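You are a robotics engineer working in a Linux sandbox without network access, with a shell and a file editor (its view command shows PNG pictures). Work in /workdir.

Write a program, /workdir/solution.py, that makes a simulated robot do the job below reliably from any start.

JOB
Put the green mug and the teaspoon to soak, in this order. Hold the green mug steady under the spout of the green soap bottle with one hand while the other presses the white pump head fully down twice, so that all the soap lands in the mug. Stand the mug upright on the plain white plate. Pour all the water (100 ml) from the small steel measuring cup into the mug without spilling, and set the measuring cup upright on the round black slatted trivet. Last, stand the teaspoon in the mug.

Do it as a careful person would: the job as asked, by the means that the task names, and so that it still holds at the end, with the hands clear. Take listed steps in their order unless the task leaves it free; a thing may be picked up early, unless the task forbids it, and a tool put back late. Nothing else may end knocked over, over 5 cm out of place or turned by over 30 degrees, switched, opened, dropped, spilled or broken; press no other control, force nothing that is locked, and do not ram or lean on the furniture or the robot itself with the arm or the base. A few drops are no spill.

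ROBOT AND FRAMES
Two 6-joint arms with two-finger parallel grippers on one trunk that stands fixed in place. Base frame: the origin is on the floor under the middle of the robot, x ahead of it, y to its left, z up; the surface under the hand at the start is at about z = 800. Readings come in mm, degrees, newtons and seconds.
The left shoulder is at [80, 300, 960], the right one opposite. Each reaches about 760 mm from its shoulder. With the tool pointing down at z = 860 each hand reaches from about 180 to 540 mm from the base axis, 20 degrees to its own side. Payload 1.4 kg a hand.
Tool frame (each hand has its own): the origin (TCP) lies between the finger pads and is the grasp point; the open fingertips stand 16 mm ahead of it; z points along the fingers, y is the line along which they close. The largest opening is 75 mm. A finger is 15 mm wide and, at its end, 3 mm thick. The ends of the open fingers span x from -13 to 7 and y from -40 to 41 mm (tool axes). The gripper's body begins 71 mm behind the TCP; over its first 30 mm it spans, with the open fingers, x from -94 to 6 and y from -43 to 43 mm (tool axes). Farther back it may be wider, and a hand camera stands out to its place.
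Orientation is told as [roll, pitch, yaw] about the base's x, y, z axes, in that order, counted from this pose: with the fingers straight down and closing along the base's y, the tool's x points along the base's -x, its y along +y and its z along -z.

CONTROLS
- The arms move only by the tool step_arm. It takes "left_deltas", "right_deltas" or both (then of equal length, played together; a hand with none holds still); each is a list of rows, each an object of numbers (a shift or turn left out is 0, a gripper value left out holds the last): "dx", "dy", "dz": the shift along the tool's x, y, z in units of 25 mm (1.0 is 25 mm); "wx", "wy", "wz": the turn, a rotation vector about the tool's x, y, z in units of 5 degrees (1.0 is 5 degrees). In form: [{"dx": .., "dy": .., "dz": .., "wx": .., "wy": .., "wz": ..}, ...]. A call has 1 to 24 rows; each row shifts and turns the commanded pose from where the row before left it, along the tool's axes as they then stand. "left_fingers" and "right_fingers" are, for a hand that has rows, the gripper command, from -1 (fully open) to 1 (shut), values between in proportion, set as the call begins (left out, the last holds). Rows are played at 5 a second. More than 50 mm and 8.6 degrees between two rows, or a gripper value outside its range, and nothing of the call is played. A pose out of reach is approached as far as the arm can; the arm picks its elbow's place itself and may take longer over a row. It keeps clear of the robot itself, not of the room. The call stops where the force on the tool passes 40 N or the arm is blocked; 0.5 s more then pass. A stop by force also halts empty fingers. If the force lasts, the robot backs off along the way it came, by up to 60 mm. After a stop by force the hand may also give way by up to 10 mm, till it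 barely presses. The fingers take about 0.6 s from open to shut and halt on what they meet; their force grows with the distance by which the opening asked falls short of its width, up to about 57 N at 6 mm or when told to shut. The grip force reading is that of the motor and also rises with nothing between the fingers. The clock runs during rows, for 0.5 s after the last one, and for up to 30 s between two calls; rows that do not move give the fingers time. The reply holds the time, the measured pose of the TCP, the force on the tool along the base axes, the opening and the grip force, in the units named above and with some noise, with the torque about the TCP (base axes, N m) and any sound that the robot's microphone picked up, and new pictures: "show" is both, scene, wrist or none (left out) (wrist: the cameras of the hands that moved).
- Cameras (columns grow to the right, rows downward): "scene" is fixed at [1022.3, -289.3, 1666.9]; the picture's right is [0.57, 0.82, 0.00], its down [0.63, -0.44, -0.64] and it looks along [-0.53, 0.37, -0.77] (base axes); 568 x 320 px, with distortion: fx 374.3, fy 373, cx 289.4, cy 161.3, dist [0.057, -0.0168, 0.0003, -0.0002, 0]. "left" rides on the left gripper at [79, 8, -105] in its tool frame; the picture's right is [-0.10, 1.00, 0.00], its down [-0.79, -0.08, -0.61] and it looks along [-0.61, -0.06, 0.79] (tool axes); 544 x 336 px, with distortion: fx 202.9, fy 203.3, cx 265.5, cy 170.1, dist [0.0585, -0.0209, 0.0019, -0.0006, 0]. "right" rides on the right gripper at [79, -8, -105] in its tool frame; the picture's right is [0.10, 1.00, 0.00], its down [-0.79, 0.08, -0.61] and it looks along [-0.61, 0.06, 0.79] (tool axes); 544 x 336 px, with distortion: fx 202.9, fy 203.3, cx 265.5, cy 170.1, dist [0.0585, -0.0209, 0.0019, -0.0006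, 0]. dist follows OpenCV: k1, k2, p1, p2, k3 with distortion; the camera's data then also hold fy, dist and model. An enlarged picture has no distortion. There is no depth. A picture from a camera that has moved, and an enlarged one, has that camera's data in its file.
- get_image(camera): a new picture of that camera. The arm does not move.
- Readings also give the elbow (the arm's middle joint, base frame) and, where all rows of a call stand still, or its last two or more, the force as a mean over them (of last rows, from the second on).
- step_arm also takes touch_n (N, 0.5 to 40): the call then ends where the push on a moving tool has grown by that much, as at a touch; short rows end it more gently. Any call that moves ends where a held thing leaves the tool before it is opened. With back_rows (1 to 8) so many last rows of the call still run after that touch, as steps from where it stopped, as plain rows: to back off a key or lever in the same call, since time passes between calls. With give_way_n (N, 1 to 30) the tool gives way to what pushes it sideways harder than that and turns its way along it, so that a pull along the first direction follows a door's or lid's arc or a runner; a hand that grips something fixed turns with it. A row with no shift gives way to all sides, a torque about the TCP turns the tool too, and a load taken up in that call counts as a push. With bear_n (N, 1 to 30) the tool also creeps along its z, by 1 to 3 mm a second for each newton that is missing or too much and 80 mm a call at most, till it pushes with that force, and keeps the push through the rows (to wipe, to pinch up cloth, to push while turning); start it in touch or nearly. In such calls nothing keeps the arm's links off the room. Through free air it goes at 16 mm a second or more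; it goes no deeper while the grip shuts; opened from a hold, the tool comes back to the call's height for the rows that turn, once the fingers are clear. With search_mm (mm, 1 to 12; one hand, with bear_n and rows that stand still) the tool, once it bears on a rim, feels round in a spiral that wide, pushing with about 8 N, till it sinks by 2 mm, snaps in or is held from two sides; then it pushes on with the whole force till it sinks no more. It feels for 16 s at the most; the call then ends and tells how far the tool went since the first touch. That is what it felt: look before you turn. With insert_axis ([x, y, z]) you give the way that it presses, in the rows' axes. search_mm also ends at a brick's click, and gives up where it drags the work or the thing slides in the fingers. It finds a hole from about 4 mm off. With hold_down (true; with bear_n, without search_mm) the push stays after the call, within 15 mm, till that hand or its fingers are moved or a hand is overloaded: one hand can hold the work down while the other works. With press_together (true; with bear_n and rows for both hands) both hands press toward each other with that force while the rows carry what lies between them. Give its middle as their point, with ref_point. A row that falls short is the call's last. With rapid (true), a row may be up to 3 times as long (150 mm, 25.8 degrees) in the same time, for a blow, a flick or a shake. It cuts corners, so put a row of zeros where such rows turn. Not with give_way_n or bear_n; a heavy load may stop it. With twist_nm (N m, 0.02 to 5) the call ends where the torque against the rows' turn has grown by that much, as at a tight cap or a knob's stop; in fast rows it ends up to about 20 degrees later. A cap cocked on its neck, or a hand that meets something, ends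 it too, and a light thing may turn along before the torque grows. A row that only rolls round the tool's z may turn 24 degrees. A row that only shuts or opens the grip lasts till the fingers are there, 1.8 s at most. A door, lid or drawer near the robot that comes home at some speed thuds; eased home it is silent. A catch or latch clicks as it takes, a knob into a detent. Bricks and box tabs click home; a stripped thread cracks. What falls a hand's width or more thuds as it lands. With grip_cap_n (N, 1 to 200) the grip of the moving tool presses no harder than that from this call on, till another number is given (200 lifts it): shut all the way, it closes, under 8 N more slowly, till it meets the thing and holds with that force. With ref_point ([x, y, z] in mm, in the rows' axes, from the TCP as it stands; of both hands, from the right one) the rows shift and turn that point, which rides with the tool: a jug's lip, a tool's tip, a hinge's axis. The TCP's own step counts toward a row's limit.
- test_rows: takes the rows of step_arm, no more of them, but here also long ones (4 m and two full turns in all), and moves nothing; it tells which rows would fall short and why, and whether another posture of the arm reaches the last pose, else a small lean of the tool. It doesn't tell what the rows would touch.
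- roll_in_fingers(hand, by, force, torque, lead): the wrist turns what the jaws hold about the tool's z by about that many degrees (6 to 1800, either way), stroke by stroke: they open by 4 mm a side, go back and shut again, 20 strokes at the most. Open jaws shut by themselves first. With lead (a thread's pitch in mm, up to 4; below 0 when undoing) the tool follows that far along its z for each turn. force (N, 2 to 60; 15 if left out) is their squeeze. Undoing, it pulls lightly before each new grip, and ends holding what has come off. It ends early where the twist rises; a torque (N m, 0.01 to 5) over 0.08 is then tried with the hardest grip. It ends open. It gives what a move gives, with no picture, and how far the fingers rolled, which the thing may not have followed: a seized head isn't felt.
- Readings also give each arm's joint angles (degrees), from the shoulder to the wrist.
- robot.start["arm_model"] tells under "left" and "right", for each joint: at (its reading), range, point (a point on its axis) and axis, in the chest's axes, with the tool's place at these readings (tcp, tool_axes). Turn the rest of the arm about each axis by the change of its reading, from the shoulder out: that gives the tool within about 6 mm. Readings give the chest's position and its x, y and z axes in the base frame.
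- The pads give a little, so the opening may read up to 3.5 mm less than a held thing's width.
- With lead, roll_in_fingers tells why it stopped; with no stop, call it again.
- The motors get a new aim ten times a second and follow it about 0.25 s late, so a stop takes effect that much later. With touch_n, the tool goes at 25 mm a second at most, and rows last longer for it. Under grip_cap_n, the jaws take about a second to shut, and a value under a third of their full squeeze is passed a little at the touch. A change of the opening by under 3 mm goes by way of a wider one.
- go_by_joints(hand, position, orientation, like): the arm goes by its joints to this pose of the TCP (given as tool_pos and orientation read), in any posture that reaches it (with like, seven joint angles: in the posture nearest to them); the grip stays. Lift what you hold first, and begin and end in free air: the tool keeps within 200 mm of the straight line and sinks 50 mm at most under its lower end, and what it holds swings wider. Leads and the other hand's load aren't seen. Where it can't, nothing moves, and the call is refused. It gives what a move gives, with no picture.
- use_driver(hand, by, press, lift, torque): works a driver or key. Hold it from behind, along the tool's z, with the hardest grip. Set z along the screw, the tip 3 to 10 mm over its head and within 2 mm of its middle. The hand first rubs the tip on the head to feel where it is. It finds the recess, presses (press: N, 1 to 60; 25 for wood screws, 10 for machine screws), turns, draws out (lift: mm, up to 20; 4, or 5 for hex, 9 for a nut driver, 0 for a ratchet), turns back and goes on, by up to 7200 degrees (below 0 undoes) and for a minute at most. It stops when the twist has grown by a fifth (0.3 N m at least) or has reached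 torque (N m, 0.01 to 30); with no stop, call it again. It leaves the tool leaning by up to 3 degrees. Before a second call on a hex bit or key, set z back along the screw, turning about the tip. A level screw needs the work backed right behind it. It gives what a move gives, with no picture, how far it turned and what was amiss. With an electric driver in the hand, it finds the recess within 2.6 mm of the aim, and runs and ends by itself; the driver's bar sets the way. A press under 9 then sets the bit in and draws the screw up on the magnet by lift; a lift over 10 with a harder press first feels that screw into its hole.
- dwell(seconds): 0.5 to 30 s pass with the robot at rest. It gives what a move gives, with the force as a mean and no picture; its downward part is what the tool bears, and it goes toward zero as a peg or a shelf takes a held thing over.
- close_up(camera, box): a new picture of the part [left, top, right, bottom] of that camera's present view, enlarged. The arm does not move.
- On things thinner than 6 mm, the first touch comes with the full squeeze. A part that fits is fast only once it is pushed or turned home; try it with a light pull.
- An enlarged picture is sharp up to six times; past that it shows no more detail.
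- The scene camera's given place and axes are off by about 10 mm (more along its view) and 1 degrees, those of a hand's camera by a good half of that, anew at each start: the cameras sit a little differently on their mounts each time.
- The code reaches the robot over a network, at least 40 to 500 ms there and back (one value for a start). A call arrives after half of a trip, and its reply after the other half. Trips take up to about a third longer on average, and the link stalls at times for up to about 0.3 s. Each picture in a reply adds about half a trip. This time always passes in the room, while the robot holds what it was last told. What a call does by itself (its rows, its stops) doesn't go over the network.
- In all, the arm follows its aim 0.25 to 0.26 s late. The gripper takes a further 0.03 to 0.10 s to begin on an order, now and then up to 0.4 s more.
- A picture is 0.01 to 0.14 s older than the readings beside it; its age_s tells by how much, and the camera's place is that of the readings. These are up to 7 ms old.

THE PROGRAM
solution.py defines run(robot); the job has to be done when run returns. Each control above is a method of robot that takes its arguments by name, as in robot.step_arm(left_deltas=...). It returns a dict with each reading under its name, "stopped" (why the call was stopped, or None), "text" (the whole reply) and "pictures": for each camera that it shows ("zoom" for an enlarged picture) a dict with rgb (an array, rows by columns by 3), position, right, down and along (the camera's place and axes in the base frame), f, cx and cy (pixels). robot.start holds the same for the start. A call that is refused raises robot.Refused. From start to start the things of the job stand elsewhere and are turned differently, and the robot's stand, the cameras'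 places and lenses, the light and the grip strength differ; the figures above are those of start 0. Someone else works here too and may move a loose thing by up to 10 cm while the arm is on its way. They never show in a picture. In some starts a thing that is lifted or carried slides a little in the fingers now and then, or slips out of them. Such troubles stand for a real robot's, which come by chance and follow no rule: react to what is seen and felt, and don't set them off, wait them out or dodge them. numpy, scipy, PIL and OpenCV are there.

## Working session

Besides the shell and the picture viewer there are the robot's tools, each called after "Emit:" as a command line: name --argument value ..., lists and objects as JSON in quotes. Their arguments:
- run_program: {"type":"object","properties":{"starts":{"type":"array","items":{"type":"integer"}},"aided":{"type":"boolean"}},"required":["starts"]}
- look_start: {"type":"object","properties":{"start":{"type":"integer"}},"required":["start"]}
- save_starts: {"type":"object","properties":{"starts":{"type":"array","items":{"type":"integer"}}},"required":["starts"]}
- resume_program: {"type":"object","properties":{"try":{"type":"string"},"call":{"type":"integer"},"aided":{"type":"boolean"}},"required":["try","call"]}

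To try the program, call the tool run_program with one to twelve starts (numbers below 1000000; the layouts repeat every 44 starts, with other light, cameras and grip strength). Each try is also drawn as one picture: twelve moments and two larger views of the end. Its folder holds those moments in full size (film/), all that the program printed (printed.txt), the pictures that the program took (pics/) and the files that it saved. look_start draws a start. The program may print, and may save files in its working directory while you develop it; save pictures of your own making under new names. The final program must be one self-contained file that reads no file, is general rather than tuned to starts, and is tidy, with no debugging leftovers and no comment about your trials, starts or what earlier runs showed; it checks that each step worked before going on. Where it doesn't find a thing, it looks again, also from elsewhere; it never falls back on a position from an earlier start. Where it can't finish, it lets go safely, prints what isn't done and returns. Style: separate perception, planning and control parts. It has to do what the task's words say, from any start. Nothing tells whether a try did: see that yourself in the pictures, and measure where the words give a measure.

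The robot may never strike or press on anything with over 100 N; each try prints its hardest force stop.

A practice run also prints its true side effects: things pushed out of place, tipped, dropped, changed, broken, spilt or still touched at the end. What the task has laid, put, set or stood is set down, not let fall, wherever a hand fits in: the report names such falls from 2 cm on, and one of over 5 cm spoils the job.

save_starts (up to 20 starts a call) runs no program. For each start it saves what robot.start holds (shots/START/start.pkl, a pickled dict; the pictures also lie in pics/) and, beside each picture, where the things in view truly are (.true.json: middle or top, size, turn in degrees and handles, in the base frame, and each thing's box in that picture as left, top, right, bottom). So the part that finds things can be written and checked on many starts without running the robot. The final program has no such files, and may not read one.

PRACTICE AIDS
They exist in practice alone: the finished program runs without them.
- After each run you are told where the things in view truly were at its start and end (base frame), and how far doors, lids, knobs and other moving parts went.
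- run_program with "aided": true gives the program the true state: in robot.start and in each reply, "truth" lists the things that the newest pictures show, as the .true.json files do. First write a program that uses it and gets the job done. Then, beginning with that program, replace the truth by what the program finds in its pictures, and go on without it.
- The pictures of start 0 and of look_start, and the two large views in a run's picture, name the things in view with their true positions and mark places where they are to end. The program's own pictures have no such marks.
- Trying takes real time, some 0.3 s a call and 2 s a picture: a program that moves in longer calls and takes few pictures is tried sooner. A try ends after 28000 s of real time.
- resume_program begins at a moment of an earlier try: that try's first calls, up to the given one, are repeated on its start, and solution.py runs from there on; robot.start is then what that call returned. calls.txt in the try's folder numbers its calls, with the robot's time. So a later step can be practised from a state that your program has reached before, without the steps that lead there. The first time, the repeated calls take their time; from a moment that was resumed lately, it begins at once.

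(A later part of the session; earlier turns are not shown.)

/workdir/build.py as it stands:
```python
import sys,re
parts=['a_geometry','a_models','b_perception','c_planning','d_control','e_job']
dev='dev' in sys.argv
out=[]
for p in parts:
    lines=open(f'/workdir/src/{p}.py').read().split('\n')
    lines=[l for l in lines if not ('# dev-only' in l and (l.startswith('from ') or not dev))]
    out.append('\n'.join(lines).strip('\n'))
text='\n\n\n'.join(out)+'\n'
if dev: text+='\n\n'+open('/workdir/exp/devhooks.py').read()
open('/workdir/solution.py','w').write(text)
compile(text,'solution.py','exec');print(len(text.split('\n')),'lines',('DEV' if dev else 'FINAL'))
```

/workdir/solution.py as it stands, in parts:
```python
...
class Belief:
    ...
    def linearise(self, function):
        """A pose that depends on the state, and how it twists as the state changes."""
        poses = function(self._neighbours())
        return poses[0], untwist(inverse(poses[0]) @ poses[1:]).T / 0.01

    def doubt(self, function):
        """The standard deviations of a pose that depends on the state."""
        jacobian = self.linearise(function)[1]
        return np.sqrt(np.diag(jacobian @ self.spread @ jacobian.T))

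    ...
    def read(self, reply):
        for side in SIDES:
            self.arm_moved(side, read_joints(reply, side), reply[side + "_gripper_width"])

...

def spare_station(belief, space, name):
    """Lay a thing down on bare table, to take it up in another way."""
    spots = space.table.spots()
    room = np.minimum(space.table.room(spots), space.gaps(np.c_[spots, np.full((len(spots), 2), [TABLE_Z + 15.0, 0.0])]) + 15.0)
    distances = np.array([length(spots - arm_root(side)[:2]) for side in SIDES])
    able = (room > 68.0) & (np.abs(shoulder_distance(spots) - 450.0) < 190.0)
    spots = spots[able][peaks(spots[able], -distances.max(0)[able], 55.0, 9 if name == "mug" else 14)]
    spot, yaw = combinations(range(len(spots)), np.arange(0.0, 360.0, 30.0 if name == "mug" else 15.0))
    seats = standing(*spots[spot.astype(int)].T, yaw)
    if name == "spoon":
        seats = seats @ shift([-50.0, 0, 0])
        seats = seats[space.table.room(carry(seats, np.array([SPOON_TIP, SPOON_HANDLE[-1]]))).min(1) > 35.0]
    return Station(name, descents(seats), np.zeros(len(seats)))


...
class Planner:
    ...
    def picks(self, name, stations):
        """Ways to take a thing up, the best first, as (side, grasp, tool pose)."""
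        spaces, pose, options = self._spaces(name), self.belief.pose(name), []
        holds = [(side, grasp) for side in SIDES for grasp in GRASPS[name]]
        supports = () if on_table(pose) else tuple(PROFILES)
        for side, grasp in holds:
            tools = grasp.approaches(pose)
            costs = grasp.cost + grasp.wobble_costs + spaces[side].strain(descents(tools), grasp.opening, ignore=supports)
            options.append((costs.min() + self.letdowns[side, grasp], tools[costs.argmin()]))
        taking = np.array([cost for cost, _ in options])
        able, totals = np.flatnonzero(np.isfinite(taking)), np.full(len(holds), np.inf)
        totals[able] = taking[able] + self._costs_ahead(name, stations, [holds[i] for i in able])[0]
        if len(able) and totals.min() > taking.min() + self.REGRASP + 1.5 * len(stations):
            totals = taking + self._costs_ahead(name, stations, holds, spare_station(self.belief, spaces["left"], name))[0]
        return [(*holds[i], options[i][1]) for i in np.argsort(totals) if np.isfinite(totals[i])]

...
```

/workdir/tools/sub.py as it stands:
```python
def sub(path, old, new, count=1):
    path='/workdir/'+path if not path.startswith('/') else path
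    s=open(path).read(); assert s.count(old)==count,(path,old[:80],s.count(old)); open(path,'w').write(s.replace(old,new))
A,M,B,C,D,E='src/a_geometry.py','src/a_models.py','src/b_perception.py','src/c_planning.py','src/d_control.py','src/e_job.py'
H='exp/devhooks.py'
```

```bash
cd /workdir; cat src/e_job.py
```

```text
from d_control import *  # dev-only

# ======================================================================================
# THE JOB
# ======================================================================================

NEEDED = ("bottle", "trivet", "mug", "plate", "cup", "spoon")
EMPTY_WEIGHT, WATER_WEIGHT = {"mug": 3.15, "cup": 0.8, "spoon": 0.2}, 1.0
SETTLING = {"mug": (2.5, 2.5, 1.5, 0.5, 0.5, 3.0), "cup": (2.5, 2.5, 1.5, 0.5, 0.5, 3.0), "spoon": (5.0, 9.0, 0.3, 0.5, 0.5, 7.0)}
CENTRE_OF_MASS = {"mug": (4.0, 0.0, 45.0), "cup": (12.0, 0.0, 25.0), "spoon": (30.0, 0.0, 8.0)}


class Scout:
    """Moves the hands' cameras about to find the things and to keep track of them."""

    def __init__(self, robot, arms):
        self.robot, self.belief = robot, Belief(robot.start)
        self.sight = Sight(robot, self.belief)
        self.planner = Planner(self.belief, self.sight.table)
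        self.mover = Mover(arms, self.planner)
        self.sure, self.last_place = set(), {}
        self.first_views = [View(side, [robot.start["pictures"][side]]) for side in SIDES]
        for view in self.first_views:
            self.sight.see_fingers(view)

    def leave_start(self):
        """Get both hands clear of the tall things that may stand right beside them."""
        for view in [self.sight.overview()] + self.first_views:
            self.sight.track_all(view)
            self.sight.find_missing(view, ("bottle", "mug", "roll", "trivet"))
        for side in SIDES:
            self.mover.arms[side].fingers(NARROW)
            self.mover.rise(side, CLEAR_HEIGHT)
        self.mover.floor = TABLE_Z + 235.0
        for side in SIDES:
            self.mover.park(side)

    def observe(self, view, names=Sight.ORDER, steady=()):
        """Take in a view. What a hand's camera has seen is sure; what is gone from its place is not."""
        verdicts = self.sight.track_all(view, names, steady)
        for name, verdict in verdicts.items():
            if verdict is False or name in self.sight.turn_votes:
                self.sure.discard(name)
            elif verdict and view.camera != "scene":
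                self.sure.add(name)
        return verdicts

    def survey(self):
        """Find the things and map the table, from the scene camera and from above with each hand."""
        sight, mover = self.sight, self.mover
        overview = sight.overview()
        sight.find_missing(overview, Sight.ORDER[:-1])
        sight.map_table(overview)
        sight.find_missing(overview, ("spoon",))
        mover.floor = TABLE_Z + 235.0
        for side in SIDES:
            for joints in SURVEY[side]:
                if mover.go(side, joints):
                    view = sight.hand_view(side)
                    self.observe(view)
                    sight.find_missing(view, NEEDED + ("roll",))
            mover.park(side)
        mover.floor = TABLE_Z
        for name in NEEDED:
            with suppress(GiveUp):
                self.locate(name)
        self.map_table()

    def map_table(self):
        """Map the table anew, with the empty hands out of the way."""
        for side in SIDES:
            self.mover.park(side)
        overview = self.sight.overview()
        self.observe(overview)
        self.sight.map_table(overview)

    def look_at(self, point, earlier):
        """A view of a point from a free hand, from a new direction if possible."""
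        options = [(cost, side, joints) for side in SIDES if self.mover.held(side) is None
                   for cost, joints in viewpoints(self.planner.space(side, other_arm=False), self.belief, point, earlier)]
        for _, side, joints in sorted(options, key=lambda option: option[0]):
            if self.mover.held(other_side(side)) is None:
                self.mover.park(other_side(side))
            if self.mover.go(side, joints):
                earlier.append(self.belief.camera(side)[:3, 3])
                return self.sight.hand_view(side)
        return None

    def places_to_search(self, name):
        spots = self.sight.table.spots()
        guess = self.last_place.get(name, np.array([520.0, 0.0, TABLE_Z]))
        return [np.r_[spots[i], TABLE_Z] for i in peaks(spots, -length(spots - guess[:2]), 170.0, 8)]

    def lose(self, name, decoy=False):
        """Forget where a thing was; with decoy, something else was taken for it."""
        self.last_place[name] = self.belief.pose(name)[:3, 3]
        if decoy:
            self.sight.decoys[name].append(self.last_place[name])
        self.belief.forget(name)
        self.sight.turn_votes.pop(name, None)
        self.sure.discard(name)

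    def locate(self, name):
        """Make sure of where a thing stands and how it is turned, looking from elsewhere if need be."""
        belief, earlier, searched, doubts = self.belief, [], 0, 0
        for _ in range(24):
            if name in self.sure or name in belief.holder:
                return
            if searched == 8:
                self.sight.decoys[name].clear()
            if name not in belief.anchor and searched % 4 == 0:
                for side in SIDES:
                    if self.mover.held(side) is None:
                        self.mover.park(side)
                self.sight.find_missing(self.sight.overview(), (name,))
            if name in belief.anchor:
                point = belief.pose(name)[:3, 3]
            else:
                places = self.places_to_search(name)
                point, searched = places[searched % len(places)], searched + 1
            view = self.look_at(point, earlier)
            if view is not None:
                self.sight.find_missing(view, (name,))
                verdict = self.observe(view).get(name, True)
                doubts = 0 if verdict else doubts + 1
                if verdict is False or doubts > 2:
                    self.lose(name, decoy=True)
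                    doubts = 0
        raise GiveUp(f"the {name} was not found")

    def spoon_stands(self):
        """Look for the spoon in the mug, from afar and then from near by."""
        mouth, earlier = carry(self.belief.pose("mug"), MUG_HEIGHT * UP), []
        for attempt in range(3):
            view = self.look_at(mouth, earlier) if attempt else self.sight.scene_view(mouth, 130.0)
            if view is not None and self.observe(view).get("mug") and self.sight.spoon_stands(view):
                return True
        return False

    def check(self, side, names):
        """Look at things with a hand's camera and with the scene camera; complain if one is not where it was.

        Returns for each whether it was seen: None if neither camera can tell, False if the hand's camera denies it.
        """
        belief = self.belief
        before = {name: belief.pose(name) for name in names if name not in belief.holder}
        near = self.observe(self.sight.hand_view(side))
        middle = np.mean([belief.pose(name)[:3, 3] for name in names], 0) + 40.0 * UP
        afar = self.observe(self.sight.scene_view(middle, 170.0), steady=[name for name in near if near[name] and name not in belief.holder])
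        for name, pose in before.items():
            if not near[name] and (afar[name] is False or near[name] is False and not afar[name]):
                self.lose(name)
                raise Trouble(f"the {name} is gone from its place")
            change = untwist(inverse(pose) @ belief.pose(name))
            if length(change[:2]) > 15.0 or name in self.sight.turn_votes or abs(change[5]) > 12.0 and len(MARKS[name][1]):
                self.sure.discard(name)
                raise Trouble(f"the {name} has been moved")
        return {name: afar[name] if near[name] is None else near[name] for name in names}


@dataclass
class Step:
    """One step of the job: what it is, the thing in hand, what else it needs, its station and its action."""
    text: str
    thing: str
    needs: str
    station: callable
    action: callable


class Job:
    PATIENCE = 8

    def __init__(self, scout):
        self.scout, self.belief, self.sight = scout, scout.belief, scout.sight
        self.planner, self.mover, self.arms = scout.planner, scout.mover, scout.mover.arms
        self.side, self.grasp, self.taken_at, self.finished, self.doubts = None, None, None, [], []
        self.strokes, self.weight = 0, dict(EMPTY_WEIGHT, cup=EMPTY_WEIGHT["cup"] + WATER_WEIGHT)
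        self.steps = [
            Step("soap in the mug", "mug", "bottle", lambda: SoapStation(self.planner), self.pump_soap),
            Step("mug on the plate", "mug", "plate", lambda: seat_station(self.belief, "mug", "plate"), self.set_down),
            Step("water in the mug", "cup", "mug", lambda: PourStation(self.belief), self.pour),
            Step("measuring cup on the trivet", "cup", "trivet", lambda: seat_station(self.belief, "cup", "trivet"), self.set_down),
            Step("teaspoon in the mug", "spoon", "mug", lambda: spoon_station(self.belief), self.stand_spoon),
        ]

    # ---- The order of things ----

    def run(self):
        troubles = 0
        while self.steps:
            try:
                if troubles:
                    self.recover()
                self.do_step()
                self.review()
                troubles = 0
            except Trouble as trouble:
                print(f"{self.steps[0].text}: {trouble}")
                self.planner.letdowns[self.side, self.grasp] += 0.5
                troubles += 1
                if troubles > self.PATIENCE:
                    raise GiveUp(str(trouble)) from trouble

    def do_step(self):
        """Do the next step, taking its thing up, or laying it down to take it in a better way, as needed."""
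        step, name = self.steps[0], self.steps[0].thing
        ahead = [later for later in self.steps if later.thing == name]
        for side in SIDES:
            if self.mover.held(side) not in (None, name):
                self.put_away(side)
        for _ in range(8):
            for needed in [name] + [later.needs for later in ahead]:
                self.scout.locate(needed)
            stations = [later.station() for later in ahead]
            if name not in self.belief.holder:
                self.take(name, stations)
                continue
            side = self.belief.holder[name]
            station, costs = self.planner.next_station(name, stations, side, self.present_grasp(name))
            way = self.bring(side, station, costs, (step.needs,) if station is stations[0] else ())
            if way is None:
                self.put_away(side)
                self.planner.letdowns[side, self.grasp] += 3.0
                raise Trouble(f"the {name} cannot be brought to its place")
            if station is stations[0]:
                step.action(side, step.station, way)
                self.finished.append(self.steps.pop(0))
                return
            self.set_down(side, lambda: station, way)
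        raise Trouble(f"no hold on the {name} serves")

    def seated(self, name, support):
        offset = (self.belief.pose(name) - self.belief.pose(support))[:2, 3]
        return length(offset) < SOLIDS[support].drums[0][0] - 45.0

    def review(self):
        """Take a step up again if its thing no longer stands on its support."""
        if not self.steps:
            self.scout.observe(self.sight.overview())
        for step in [step for step in self.finished if step.needs in PROFILES]:
            if {step.thing, step.needs} <= self.belief.anchor.keys() and not self.seated(step.thing, step.needs):
                self.finished.remove(step)
                self.steps.insert(0, step)
                raise Trouble(f"the {step.thing} has left the {step.needs}")

    def recover(self):
        """Find out what the hands still hold and get the empty ones clear."""
        for side, arm in self.arms.items():
            name = self.mover.held(side)
            if name is not None and not self.has_grip(side):
                self.scout.lose(name)
                arm.load = 0.0
                if self.weight[name] > EMPTY_WEIGHT[name]:
                    self.doubts.append(f"the {name} fell with the water in it, so some may have been spilt")
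            if self.mover.held(side) is None:
                if arm.opening < NARROW - 2.0:
                    arm.fingers(NARROW)
                self.mover.rise(side, min(self.belief.tool(side)[2, 3] + HOVER, 1020.0))
        self.review()

    def wind_up(self):
        """Set down whatever is still held and clear the hands."""
        for side in SIDES:
            name = self.mover.held(side)
            try:
                if name is not None and self.has_grip(side):
                    self.put_away(side)
                self.mover.park(side)
            except Trouble as trouble:
                print(f"clearing the {side} hand: {trouble}")

    # ---- Taking, bringing and setting down ----

    def hold(self, name):
        return inverse(self.belief.local(name))

    def present_grasp(self, name):
        return replace(self.grasp, hold=self.hold(name))

    def tool_for(self, station, pose):
        """The tool's pose that brings the held thing to a pose on its way at a station."""
        return pose @ station.holds(self.present_grasp(station.name))[0]

    def has_grip(self, side):
        return self.grasp.widths[0] <= self.arms[side].opening <= self.grasp.widths[1]

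    def check_grip(self, side):
        if not self.has_grip(side):
            raise Trouble(f"the {self.mover.held(side)} is no longer in the fingers")

    def reach_over(self, name, stations):
        """Bring an open hand over a thing. Returns the hand, the grasp and the tool's pose for it in the thing's frame."""
        for side, grasp, tool in self.planner.picks(name, stations)[:8]:
            relative = inverse(self.belief.pose(name)) @ tool
            self.mover.park(other_side(side))
            if abs(self.arms[side].opening - grasp.opening) > 3.0:
                self.arms[side].fingers(grasp.opening)
            if self.mover.go_to(side, raised(tool, HOVER), lambda: self.scout.check(side, (name,))):
                return side, grasp, relative
        self.scout.sure.discard(name)
        self.scout.locate(name)
        self.scout.map_table()
        raise Trouble(f"no hand gets at the {name}")

    def take(self, name, stations):
        belief, mover = self.belief, self.mover
        side, self.grasp, relative = self.reach_over(name, stations)
        self.side, arm, lowest = side, self.arms[side], 9.0 if name == "spoon" else 0.0
        seen = self.scout.check(side, (name,))[name]
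        if not seen:
            self.scout.lose(name, decoy=seen is False)
            raise Trouble(f"the {name} is not seen under the hand")
        for height in (HOVER - 8.0, lowest):
            mover.aim(side, raised(belief.pose(name) @ relative, height))
            self.scout.check(side, (name,))
        mover.aim(side, raised(belief.pose(name) @ relative, lowest))
        if name == "spoon":
            arm.load_point = FINGERTIP
            mover.glide(side, belief.pose(name) @ relative, 0.2, load=-1.8)
        arm.fingers(0.0)
        if not self.has_grip(side):
            arm.fingers(self.grasp.opening)
            mover.glide(side, raised(mover.goal(side), HOVER), load=0.0)
            self.scout.sure.discard(name)
            raise Trouble(f"the fingers missed the {name}")
        off = untwist(inverse(relative) @ inverse(belief.pose(name)) @ belief.tool(side))
        hold = self.grasp.meant @ twist(off * [1, 0, 1, 0, 1, 0] * (name != "spoon"))
        belief.hold(name, side, inverse(hold), [3.0, 2.0, 3.0, 3.0, 3.0, 4.0])
        self.lift(side, name)

    def lift(self, side, name):
        mover, start, level = self.mover, self.mover.goal(side), self.belief.pose(name)[2, 3]
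        self.taken_at = start
        if name != "spoon":
            self.arms[side].load_point = carry(self.belief.local(name), CENTRE_OF_MASS[name])
        mover.glide(side, raised(start, 4.0), 0.2, load=self.weight[name])
        mover.glide(side, raised(start, mover.headroom(side, start)), 0.3)
        self.check_grip(side)
        if name == "spoon":
            views = [self.sight.hand_view(side), self.sight.scene_view(self.belief.pose(name)[:3, 3], 150.0)]
            self.sight.choose_hold(views, name, spoon_holds(self.grasp, self.arms[side].opening), [4.0, 1.5, 4.0, 6.0, 7.0, 6.0])
        self.scout.check(side, (name,))
        if name != "spoon" and self.present_grasp(name).has_slid():
            landing, resting = self.present_grasp(name).touchdown(SOLIDS[name].drums[0][0])
            self.release(side, stood_up(mover.goal(side) @ inverse(landing), level), landing, resting)
            raise Trouble(f"the {name} slid in the fingers")

    def bring(self, side, station, costs, watched=()):
        """Carry the held thing to the start of one of a station's ways, and tell which, if any."""
        self.mover.park(other_side(side))
        watch = (lambda: self.scout.check(side, watched)) if watched else None
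        for way in np.argsort(costs)[:6]:
            if np.isfinite(costs[way]) and self.mover.go_to(side, self.tool_for(station, station.paths[way, 0]), watch):
                self.check_grip(side)
                return way
        return None

    def confirm(self, side, station, way, names):
        """Look at the held thing, which is named first, and at others; make sure that the way still works."""
        self.scout.check(side, names)
        if not self.planner.works(station().only(way), side, self.present_grasp(names[0])):
            raise Trouble(f"the {names[0]} needs another way")

    def put_away(self, side):
        """Lay the held thing on bare table, or else where it was taken."""
        name = self.mover.held(side)
        space = self.planner.space(side, other_arm=False)
        origin = Station(name, descents(self.taken_at[None] @ inverse(self.grasp.meant)), np.zeros(1))
        for place in (spare_station(self.belief, space, name), origin):
            way = self.bring(side, place, place.rate(space, self.present_grasp(name)))
            if way is not None:
                return self.set_down(side, lambda: place, way)
        if length((self.mover.goal(side) - self.taken_at)[:3, 3]) > HOVER + 15.0:
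            raise Trouble(f"there is no place for the {name}")
        self.release(side, origin.paths[0, -1], *origin.holds(self.present_grasp(name)))

    def set_down(self, side, station, way):
        mover, name, supports = self.mover, station().name, station().meets
        self.confirm(side, station, way, (name,) + supports)
        mover.aim(side, self.tool_for(station(), raised(station().paths[way, -1], 30.0)))
        self.scout.check(side, (name,) + supports)
        seat, (landing, resting) = station().paths[way, -1], station().holds(self.present_grasp(name))
        if name != "spoon":
            mover.aim(side, raised(seat, 8.0) @ landing, 0.3)
        self.release(side, seat, landing, resting)
        for support in supports:
            self.scout.locate(name)
            self.scout.locate(support)
            if not self.seated(name, support):
                raise Trouble(f"the {name} is not on the {support}")

    def release(self, side, seat, landing, resting):
        """Lower the held thing onto a seat close under it, let go and lift the hand."""
        belief, mover, name = self.belief, self.mover, self.mover.held(side)
        if name == "spoon":
            mover.glide(side, raised(seat, 4.0) @ resting, 0.2)
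        else:
            down = [between(mover.goal(side), seat @ landing, 4), between(seat @ landing, raised(seat, -3.0) @ resting, 4)]
            mover.sweep(side, np.concatenate(down), 0.1, load=-1.0)
        self.check_grip(side)
        righted, level = self.hold(name) @ inverse(resting), TABLE_Z if on_table(seat) else seat[2, 3]
        belief.define(name, lambda x: stood_up(belief.pose(name, x) @ righted, level), SETTLING[name])
        mover.glide(side, mover.goal(side), load=0.0)
        self.arms[side].fingers(self.grasp.opening)
        mover.glide(side, raised(mover.goal(side), HOVER + 3.0))
        self.scout.sure.discard(name)
        self.scout.observe(self.sight.hand_view(side))

    # ---- Soap ----

    def hold_under_nozzle(self, side, station, way):
        self.confirm(side, station, way, ("mug", "bottle"))
        self.mover.aim(side, soap_paths(self.belief)[0][way, -1] @ self.hold("mug"), 0.3)

    def pump_soap(self, side, station, way):
        presser = other_side(side)
        self.hold_under_nozzle(side, station, way)
        self.scout.check(side, ("mug", "bottle"))
        presses = self.reach_pump(presser, station())
        press = next(presses)
        while self.strokes < 2:
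            for height in (20.0, 9.0):
                self.scout.check(presser, ("mug", "bottle"))
                self.mover.aim(presser, raised(press_paths(self.belief)[0][press, 1], height), 0.3)
            self.catch_the_stream(side, station, way)
            path = press_paths(self.belief)[0][press]
            if self.arms[presser].can_stroke(self.mover.space(presser).joints(path[-1])):
                self.press_pump(presser, path)
            else:
                press = next(presses)
        self.sight.rest(3.0)
        self.mover.park(presser)
        before, under = soap_paths(self.belief)[0][way]
        self.mover.glide(side, before @ inverse(under) @ self.mover.goal(side), 0.3)

    def reach_pump(self, side, station):
        """Bring shut fingers over the pump head, in one way after another that leaves room for the other arm."""
        holder, presses = other_side(side), station.presses[side]
        beside = holder_beads(self.planner.space(holder), self.arms[holder].goal, self.present_grasp("mug"))
        costs = np.array([press.cost_beside(*beside) for press in presses])
        self.arms[side].fingers(0.0, 20.0)
        for i in np.argsort(costs)[:min(np.isfinite(costs).sum(), 6)]:
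            if self.mover.go_to(side, press_paths(self.belief)[0][presses[i].way, 0]):
                yield presses[i].way
        raise Trouble("the free hand does not get at the pump")

    def catch_the_stream(self, side, station, way):
        """Make sure that the nozzle is well inside the mouth of the mug."""
        for _ in range(3):
            self.scout.check(side, ("mug", "bottle"))
            self.check_grip(side)
            mouths = carry(np.array([self.belief.pose("mug"), soap_paths(self.belief)[0][way, -1]]), MUG_HEIGHT * UP)
            if length((mouths[0] - mouths[1]) * [1.0, 1.0, 0.5]) < 5.0:
                return
            self.hold_under_nozzle(side, station, way)
        raise Trouble("the mug does not stay under the nozzle")

    def on_pump(self, side, touch):
        """Whether the head bears the fingertips, whose command lies below it."""
        off = carry(self.belief.tool(side), FINGERTIP) - carry(touch, FINGERTIP)
        return abs(off[2]) < 10.0 and length(off[:2]) < 13.0

    def press_pump(self, side, path):
        arm, (above, touch, _) = self.arms[side], path
        arm.load_point = FINGERTIP
        self.mover.glide(side, raised(touch, -1.0), 0.1)
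        self.mover.glide(side, raised(touch, -2.0), 0.2, load=-17.0 / arm.softness())
        borne = self.on_pump(side, touch)
        if borne:
            self.strokes += 1
            arm.stroke(self.mover.space(side).joints(raised(self.belief.tool(side), -PUMP_STROKE)))
            if not self.on_pump(side, touch):
                self.doubts.append("the fingers left the pump head during a stroke, so it may not have gone fully down")
        self.mover.glide(side, touch, 0.3, load=0.0)
        self.mover.glide(side, above, 0.3)
        if not borne:
            raise Trouble("the fingers missed the pump head")

    # ---- Water ----

    def pour(self, side, station, way):
        belief, mover = self.belief, self.mover

        def tipping(first, last):
            return pouring(belief.pose("mug"), np.linspace(first, last, 20), *PourStation.WAYS[way]) @ self.hold("cup")

        self.confirm(side, station, way, ("cup", "mug"))
        mover.aim(side, raised(tipping(0.0, 0.0)[0], 8.0))
        self.scout.check(side, ("cup", "mug"))
        to_the_brim = tipping(0.0, 22.0)
        mover.sweep(side, to_the_brim)
        self.arms[side].settle()
        self.scout.check(side, ("cup", "mug"))
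        mover.aim(side, tipping(22.0, 22.0)[0])
        self.check_grip(side)
        over = tipping(22.0, PourStation.LAST_ANGLE)
        mover.sweep(side, over, 1.0, EMPTY_WEIGHT["cup"])
        self.sight.rest(2.0)
        self.scout.observe(self.sight.hand_view(side), ("cup",))
        emptied = lean_of(belief.pose("cup")) > 92.0
        self.sight.rest(2.0)
        if not mover.sweep_high(side, tipping(PourStation.LAST_ANGLE, 0.0), PourStation.LIFT, ("mug",)):
            mover.sweep(side, np.concatenate([to_the_brim, over])[::-1], 0.8)
        if not emptied:
            raise Trouble("the cup did not tip far enough")
        self.weight.update(cup=EMPTY_WEIGHT["cup"], mug=EMPTY_WEIGHT["mug"] + WATER_WEIGHT)

    # ---- Spoon ----

    def lower_spoon(self, side, station, way):
        self.confirm(side, station, way, ("spoon", "mug"))
        self.mover.aim(side, raised(station().paths[way, 0], -8.0) @ self.hold("spoon"))
        self.confirm(side, station, way, ("spoon", "mug"))
        above, mouth, inside = station().paths[way] @ self.hold("spoon")
        self.mover.aim(side, raised(above, -10.0))
        self.mover.aim(side, mouth, 0.3)
        self.mover.glide(side, inside, 0.2)

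    def stand_spoon(self, side, station, way):
        mover, above = self.mover, self.mover.goal(side)
        try:
            self.lower_spoon(side, station, way)
        except Trouble:
            if self.has_grip(side):
                mover.glide(side, above)
                raise
        self.arms[side].fingers(self.grasp.opening)
        self.scout.lose("spoon")
        mover.back_off(side)
        mover.park(side)
        if not self.scout.spoon_stands():
            raise Trouble("the spoon is not seen in the mug")


def run(robot):
    arms = {side: Arm(robot, side) for side in SIDES}
    scout = Scout(robot, arms)
    job = Job(scout)
    try:
        scout.leave_start()
        scout = Scout(robot, arms)
        scout.sight.rest(0.5)
        job = Job(scout)
        scout.survey()
        job.run()
    except (Trouble, GiveUp, robot.Refused) as reason:
        print(f"Giving up: {reason}")
    job.wind_up()
    print("Not done: " + ", ".join(step.text for step in job.steps) if job.steps else "All steps done.")
    for doubt in job.doubts:
        print(f"In doubt: {doubt}")
```

```bash
cd /workdir; grep -n "\.doubt(" -r src exp/devhooks.py; sed -n 575,700p solution.py; python3 - <<'E'
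import re
src=open('/workdir/solution.py').read()
import ast
t=ast.parse(src)
for c in t.body:
    if isinstance(c,ast.ClassDef):
        for f in c.body:
            if isinstance(f,ast.FunctionDef) and not f.name.startswith('__'):
                n=len(re.findall(r'\.'+f.name+r'\b',src))
                if n==0: print('unused method',c.name,f.name)
E
```

```text
class Belief:
    """A Kalman filter over the errors of cameras and arms and over the poses of the things.

    Each block of the state has six numbers. A thing's block is a twist from its anchor, which lies
    in the base frame or, while the thing is held, in the tool frame of its holder.
    """

    ARM_DOUBT = {"offset": [0.7, 0.7, 0.7, 3.5, 1.5, 1.5], "base": [15, 8, 10, 0.2, 0.2, 0.2],
                 "mount": [4.5, 4.5, 4.5, 0.5, 0.5, 0.5], "slack": [0.12, 0.15, 0.15, 0.25, 0.25, 0.25]}
    MATCH_FLOOR = np.diag(np.square([0.6, 0.6, 0.6, 0.6, 0.6, 1.0]))

    def __init__(self, start):
        doubts = {"scene": [10, 10, 16, 1, 1, 1], **{name: np.ones(6) for name in SOLIDS},
                  **{(side, part): doubt for side in SIDES for part, doubt in self.ARM_DOUBT.items()}}
        self.block = {key: slice(6 * i, 6 * i + 6) for i, key in enumerate(doubts)}
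        self.state = np.zeros(6 * len(doubts))
        self.spread = np.diag(np.square(np.concatenate(list(doubts.values()))))
        self.anchor, self.holder = {}, {}
        self.scene = camera_pose(start["pictures"]["scene"])
        self.joints = {side: read_joints(start, side) for side in SIDES}
        self.opening = {side: start[side + "_gripper_width"] for side in SIDES}
        self.mount = {}
        for side in SIDES:
            read = forward(self.joints[side], side)
            self.mount[side] = inverse(read) @ camera_pose(start["pictures"][side])
            self.tell(lambda x: self.tool(side, x)[..., :3, 3] - read[:3, 3], [6.0, 6.0, 6.0])

    def _part(self, key, x):
        return (self.state if x is None else x)[..., self.block[key]]

    def model_joints(self, side, x=None):
        """The angles at which the links truly stand."""
        return self.joints[side] + self._part((side, "offset"), x) + self._part((side, "slack"), x)

    def base(self, side, x=None):
        return shift(arm_root(side)) @ twist(self._part((side, "base"), x)) @ shift(-arm_root(side))

    def tool(self, side, x=None):
        return self.base(side, x) @ forward(self.model_joints(side, x), side)

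    def camera(self, camera, x=None):
        if camera == "scene":
            return self.scene @ twist(self._part("scene", x))
        return self.tool(camera, x) @ self.mount[camera] @ twist(self._part((camera, "mount"), x))

    def local(self, name, x=None):
        """A thing's pose in its holder's tool frame, or in the base frame if it has no holder."""
        return self.anchor[name] @ twist(self._part(name, x))

    def pose(self, name, x=None):
        return self.tool(self.holder[name], x) @ self.local(name, x) if name in self.holder else self.local(name, x)

    def parts(self, without=()):
        """The convex parts of the arms and of the things."""
        arms = [move_beads(self.base(side), part) for side in SIDES
                for part in arm_parts(self.model_joints(side), side, self.opening[side])]
        return arms + [move_beads(self.pose(name), part) for name in self.anchor if name not in without
                       for part in SOLIDS[name].parts()]

    def _neighbours(self):
        return self.state + np.vstack([np.zeros_like(self.state), 0.01 * np.eye(len(self.state))])

    def linearise(self, function):
        """A pose that depends on the state, and how it twists as the state changes."""
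        poses = function(self._neighbours())
        return poses[0], untwist(inverse(poses[0]) @ poses[1:]).T / 0.01

    def doubt(self, function):
        """The standard deviations of a pose that depends on the state."""
        jacobian = self.linearise(function)[1]
        return np.sqrt(np.diag(jacobian @ self.spread @ jacobian.T))

    def _update(self, jacobian, information, pull):
        cross = self.spread @ jacobian.T
        gain = cross @ np.linalg.inv(np.eye(len(pull)) + information @ jacobian @ cross)
        self.state = self.state + gain @ pull
        spread = self.spread - gain @ information @ cross.T
        self.spread = (spread + spread.T) / 2.0

    def tell(self, function, doubt):
        """Take in that a function of the state is zero, within these standard deviations."""
        values, information = function(self._neighbours()), np.diag(1.0 / np.square(doubt))
        self._update((values[1:] - values[0]).T / 0.01, information, -information @ values[0])

    def absorb(self, jacobian, found):
        """Take in a match of the pose that has this jacobian."""
        pull = (np.linalg.inv(jacobian @ self.spread @ jacobian.T) + found.information) @ found.step
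        damping = np.linalg.inv(np.eye(6) + found.information @ self.MATCH_FLOOR)
        self._update(jacobian, damping @ found.information, damping @ pull)

    def loosen(self, key, doubt):
        self.spread[self.block[key], self.block[key]] += np.diag(np.square(doubt))

    def shake(self, name, doubt):
        """A thing may have shifted: on the table, or (in the tool's axes) between the fingers."""
        change, local = np.eye(6), self.local(name)
        if name in self.holder:
            change = untwist(inverse(local) @ twist(0.01 * change) @ local).T / 0.01
        self.spread[self.block[name], self.block[name]] += change @ np.diag(np.square(doubt)) @ change.T

    def define(self, name, function, doubt, holder=None):
        """Give a thing a new pose, as a function of the state, with some more doubt."""
        self.anchor[name], jacobian = self.linearise(function)
        change = np.eye(len(self.state))
        change[self.block[name]] = jacobian
        self.spread = change @ self.spread @ change.T
        self.state[self.block[name]] = 0.0
        self.loosen(name, doubt)
        self.holder.pop(name, None)
        if holder:
            self.holder[name] = holder

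    def place(self, name, pose, doubt, holder=None):
        self.define(name, lambda x: np.tile(pose, (len(x), 1, 1)), doubt, holder)

    def hold(self, name, side, pose, doubt):
        """A hand holds a thing; its pose and the doubt are in the tool's frame."""
        self.place(name, pose, np.full(6, 0.3), side)
        self.shake(name, doubt)

    def forget(self, name):
        self.anchor.pop(name, None)
        self.holder.pop(name, None)

    def read(self, reply):
unused method Belief doubt
```

```bash
cd /workdir; PYTHONPATH=tools:$PYTHONPATH python3 - <<'E'
from sub import *
sub(B,'''    def doubt(self, function):
        """The standard deviations of a pose that depends on the state."""
        jacobian = self.linearise(function)[1]
        return np.sqrt(np.diag(jacobian @ self.spread @ jacobian.T))

''','')
sub(C,'def spare_station(belief, space, name):','def spare_station(space, name):')
sub(C,'spare_station(self.belief, spaces["left"], name)','spare_station(spaces["left"], name)')
sub(C,'spare_station(self.belief, space, name)','spare_station(space, name)')
sub(E,'spare_station(self.belief, space, name)','spare_station(space, name)')
E
grep -n "spare_station" -r src exp/*.py; python3 build.py final; python3 tools/unused.py; python3 -c "
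import importlib.util,sys
s=importlib.util.spec_from_file_location('s','/workdir/solution.py');m=importlib.util.module_from_spec(s);sys.modules['s']=m;s.loader.exec_module(m);print('ok')"; head -60 solution.py
```

```text
src/c_planning.py:398:def spare_station(space, name):
src/c_planning.py:576:            totals = taking + self._costs_ahead(name, stations, holds, spare_station(spaces["left"], name))[0]
src/c_planning.py:589:            spare = spare_station(space, name)
src/e_job.py:370:        for place in (spare_station(space, name), origin):
exp/dbg2.py:6:spare=spare_station(B,sp['left'],'spoon');print(len(spare.paths),np.unique(carry(spare.paths[:,1],[50,0,0]).round(),axis=0))
exp/spoontest.py:10:    osp=spare_station
exp/spoontest.py:13:    globals()['spare_station']=sp
exp/t50.py:9:    sp2=P.space(side,other_arm=False);spare=spare_station(B,sp2,name);print(len(spare.costs),np.sort(spare.rate(sp2,g))[:5],np.sort(spare.rate(sp2,GRASPS[name][gi]))[:5])
exp/t55.py:9:sp=spare_station(B,spaces['left'],name);print(len(sp.paths),np.unique(sp.paths[:,-1,:2,3].round(),axis=0))
2371 lines FINAL
ok
"""Soak a mug and a teaspoon: soap, plate, water, trivet, spoon.

The file has five parts: geometry, perception, planning, control and the job itself.
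Lengths are in mm, angles in degrees, forces in N. Poses are 4x4 matrices in the base frame.
"""
from collections import Counter
from contextlib import suppress
from dataclasses import dataclass, field, replace

import cv2
import numpy as np
from scipy.spatial.distance import cdist
from scipy.spatial.transform import Rotation

# ======================================================================================
# GEOMETRY: poses, the arms, the things of the job
# ======================================================================================

TABLE_Z = 800.0
SIDES = ("left", "right")
SIGN = {"left": 1.0, "right": -1.0}
UP = np.array([0.0, 0.0, 1.0])


class Trouble(Exception):
    """A step did not work out; it may be tried again."""


class GiveUp(Exception):
    """The job cannot be finished."""


def other_side(side):
    return "right" if side == "left" else "left"


def wrap(angle):
    return (np.asarray(angle) + 180.0) % 360.0 - 180.0


def length(vectors):
    return np.linalg.norm(vectors, axis=-1)


def direction(azimuth):
    """Horizontal unit vectors."""
    a = np.radians(azimuth)
    return np.stack([np.cos(a), np.sin(a), np.zeros_like(a)], -1)


def azimuth_of(vectors):
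    return np.degrees(np.arctan2(vectors[..., 1], vectors[..., 0]))


def shift(offset):
    offset = np.asarray(offset, float)
    result = np.tile(np.eye(4), offset.shape[:-1] + (1, 1))
    result[..., :3, 3] = offset
    return result
```

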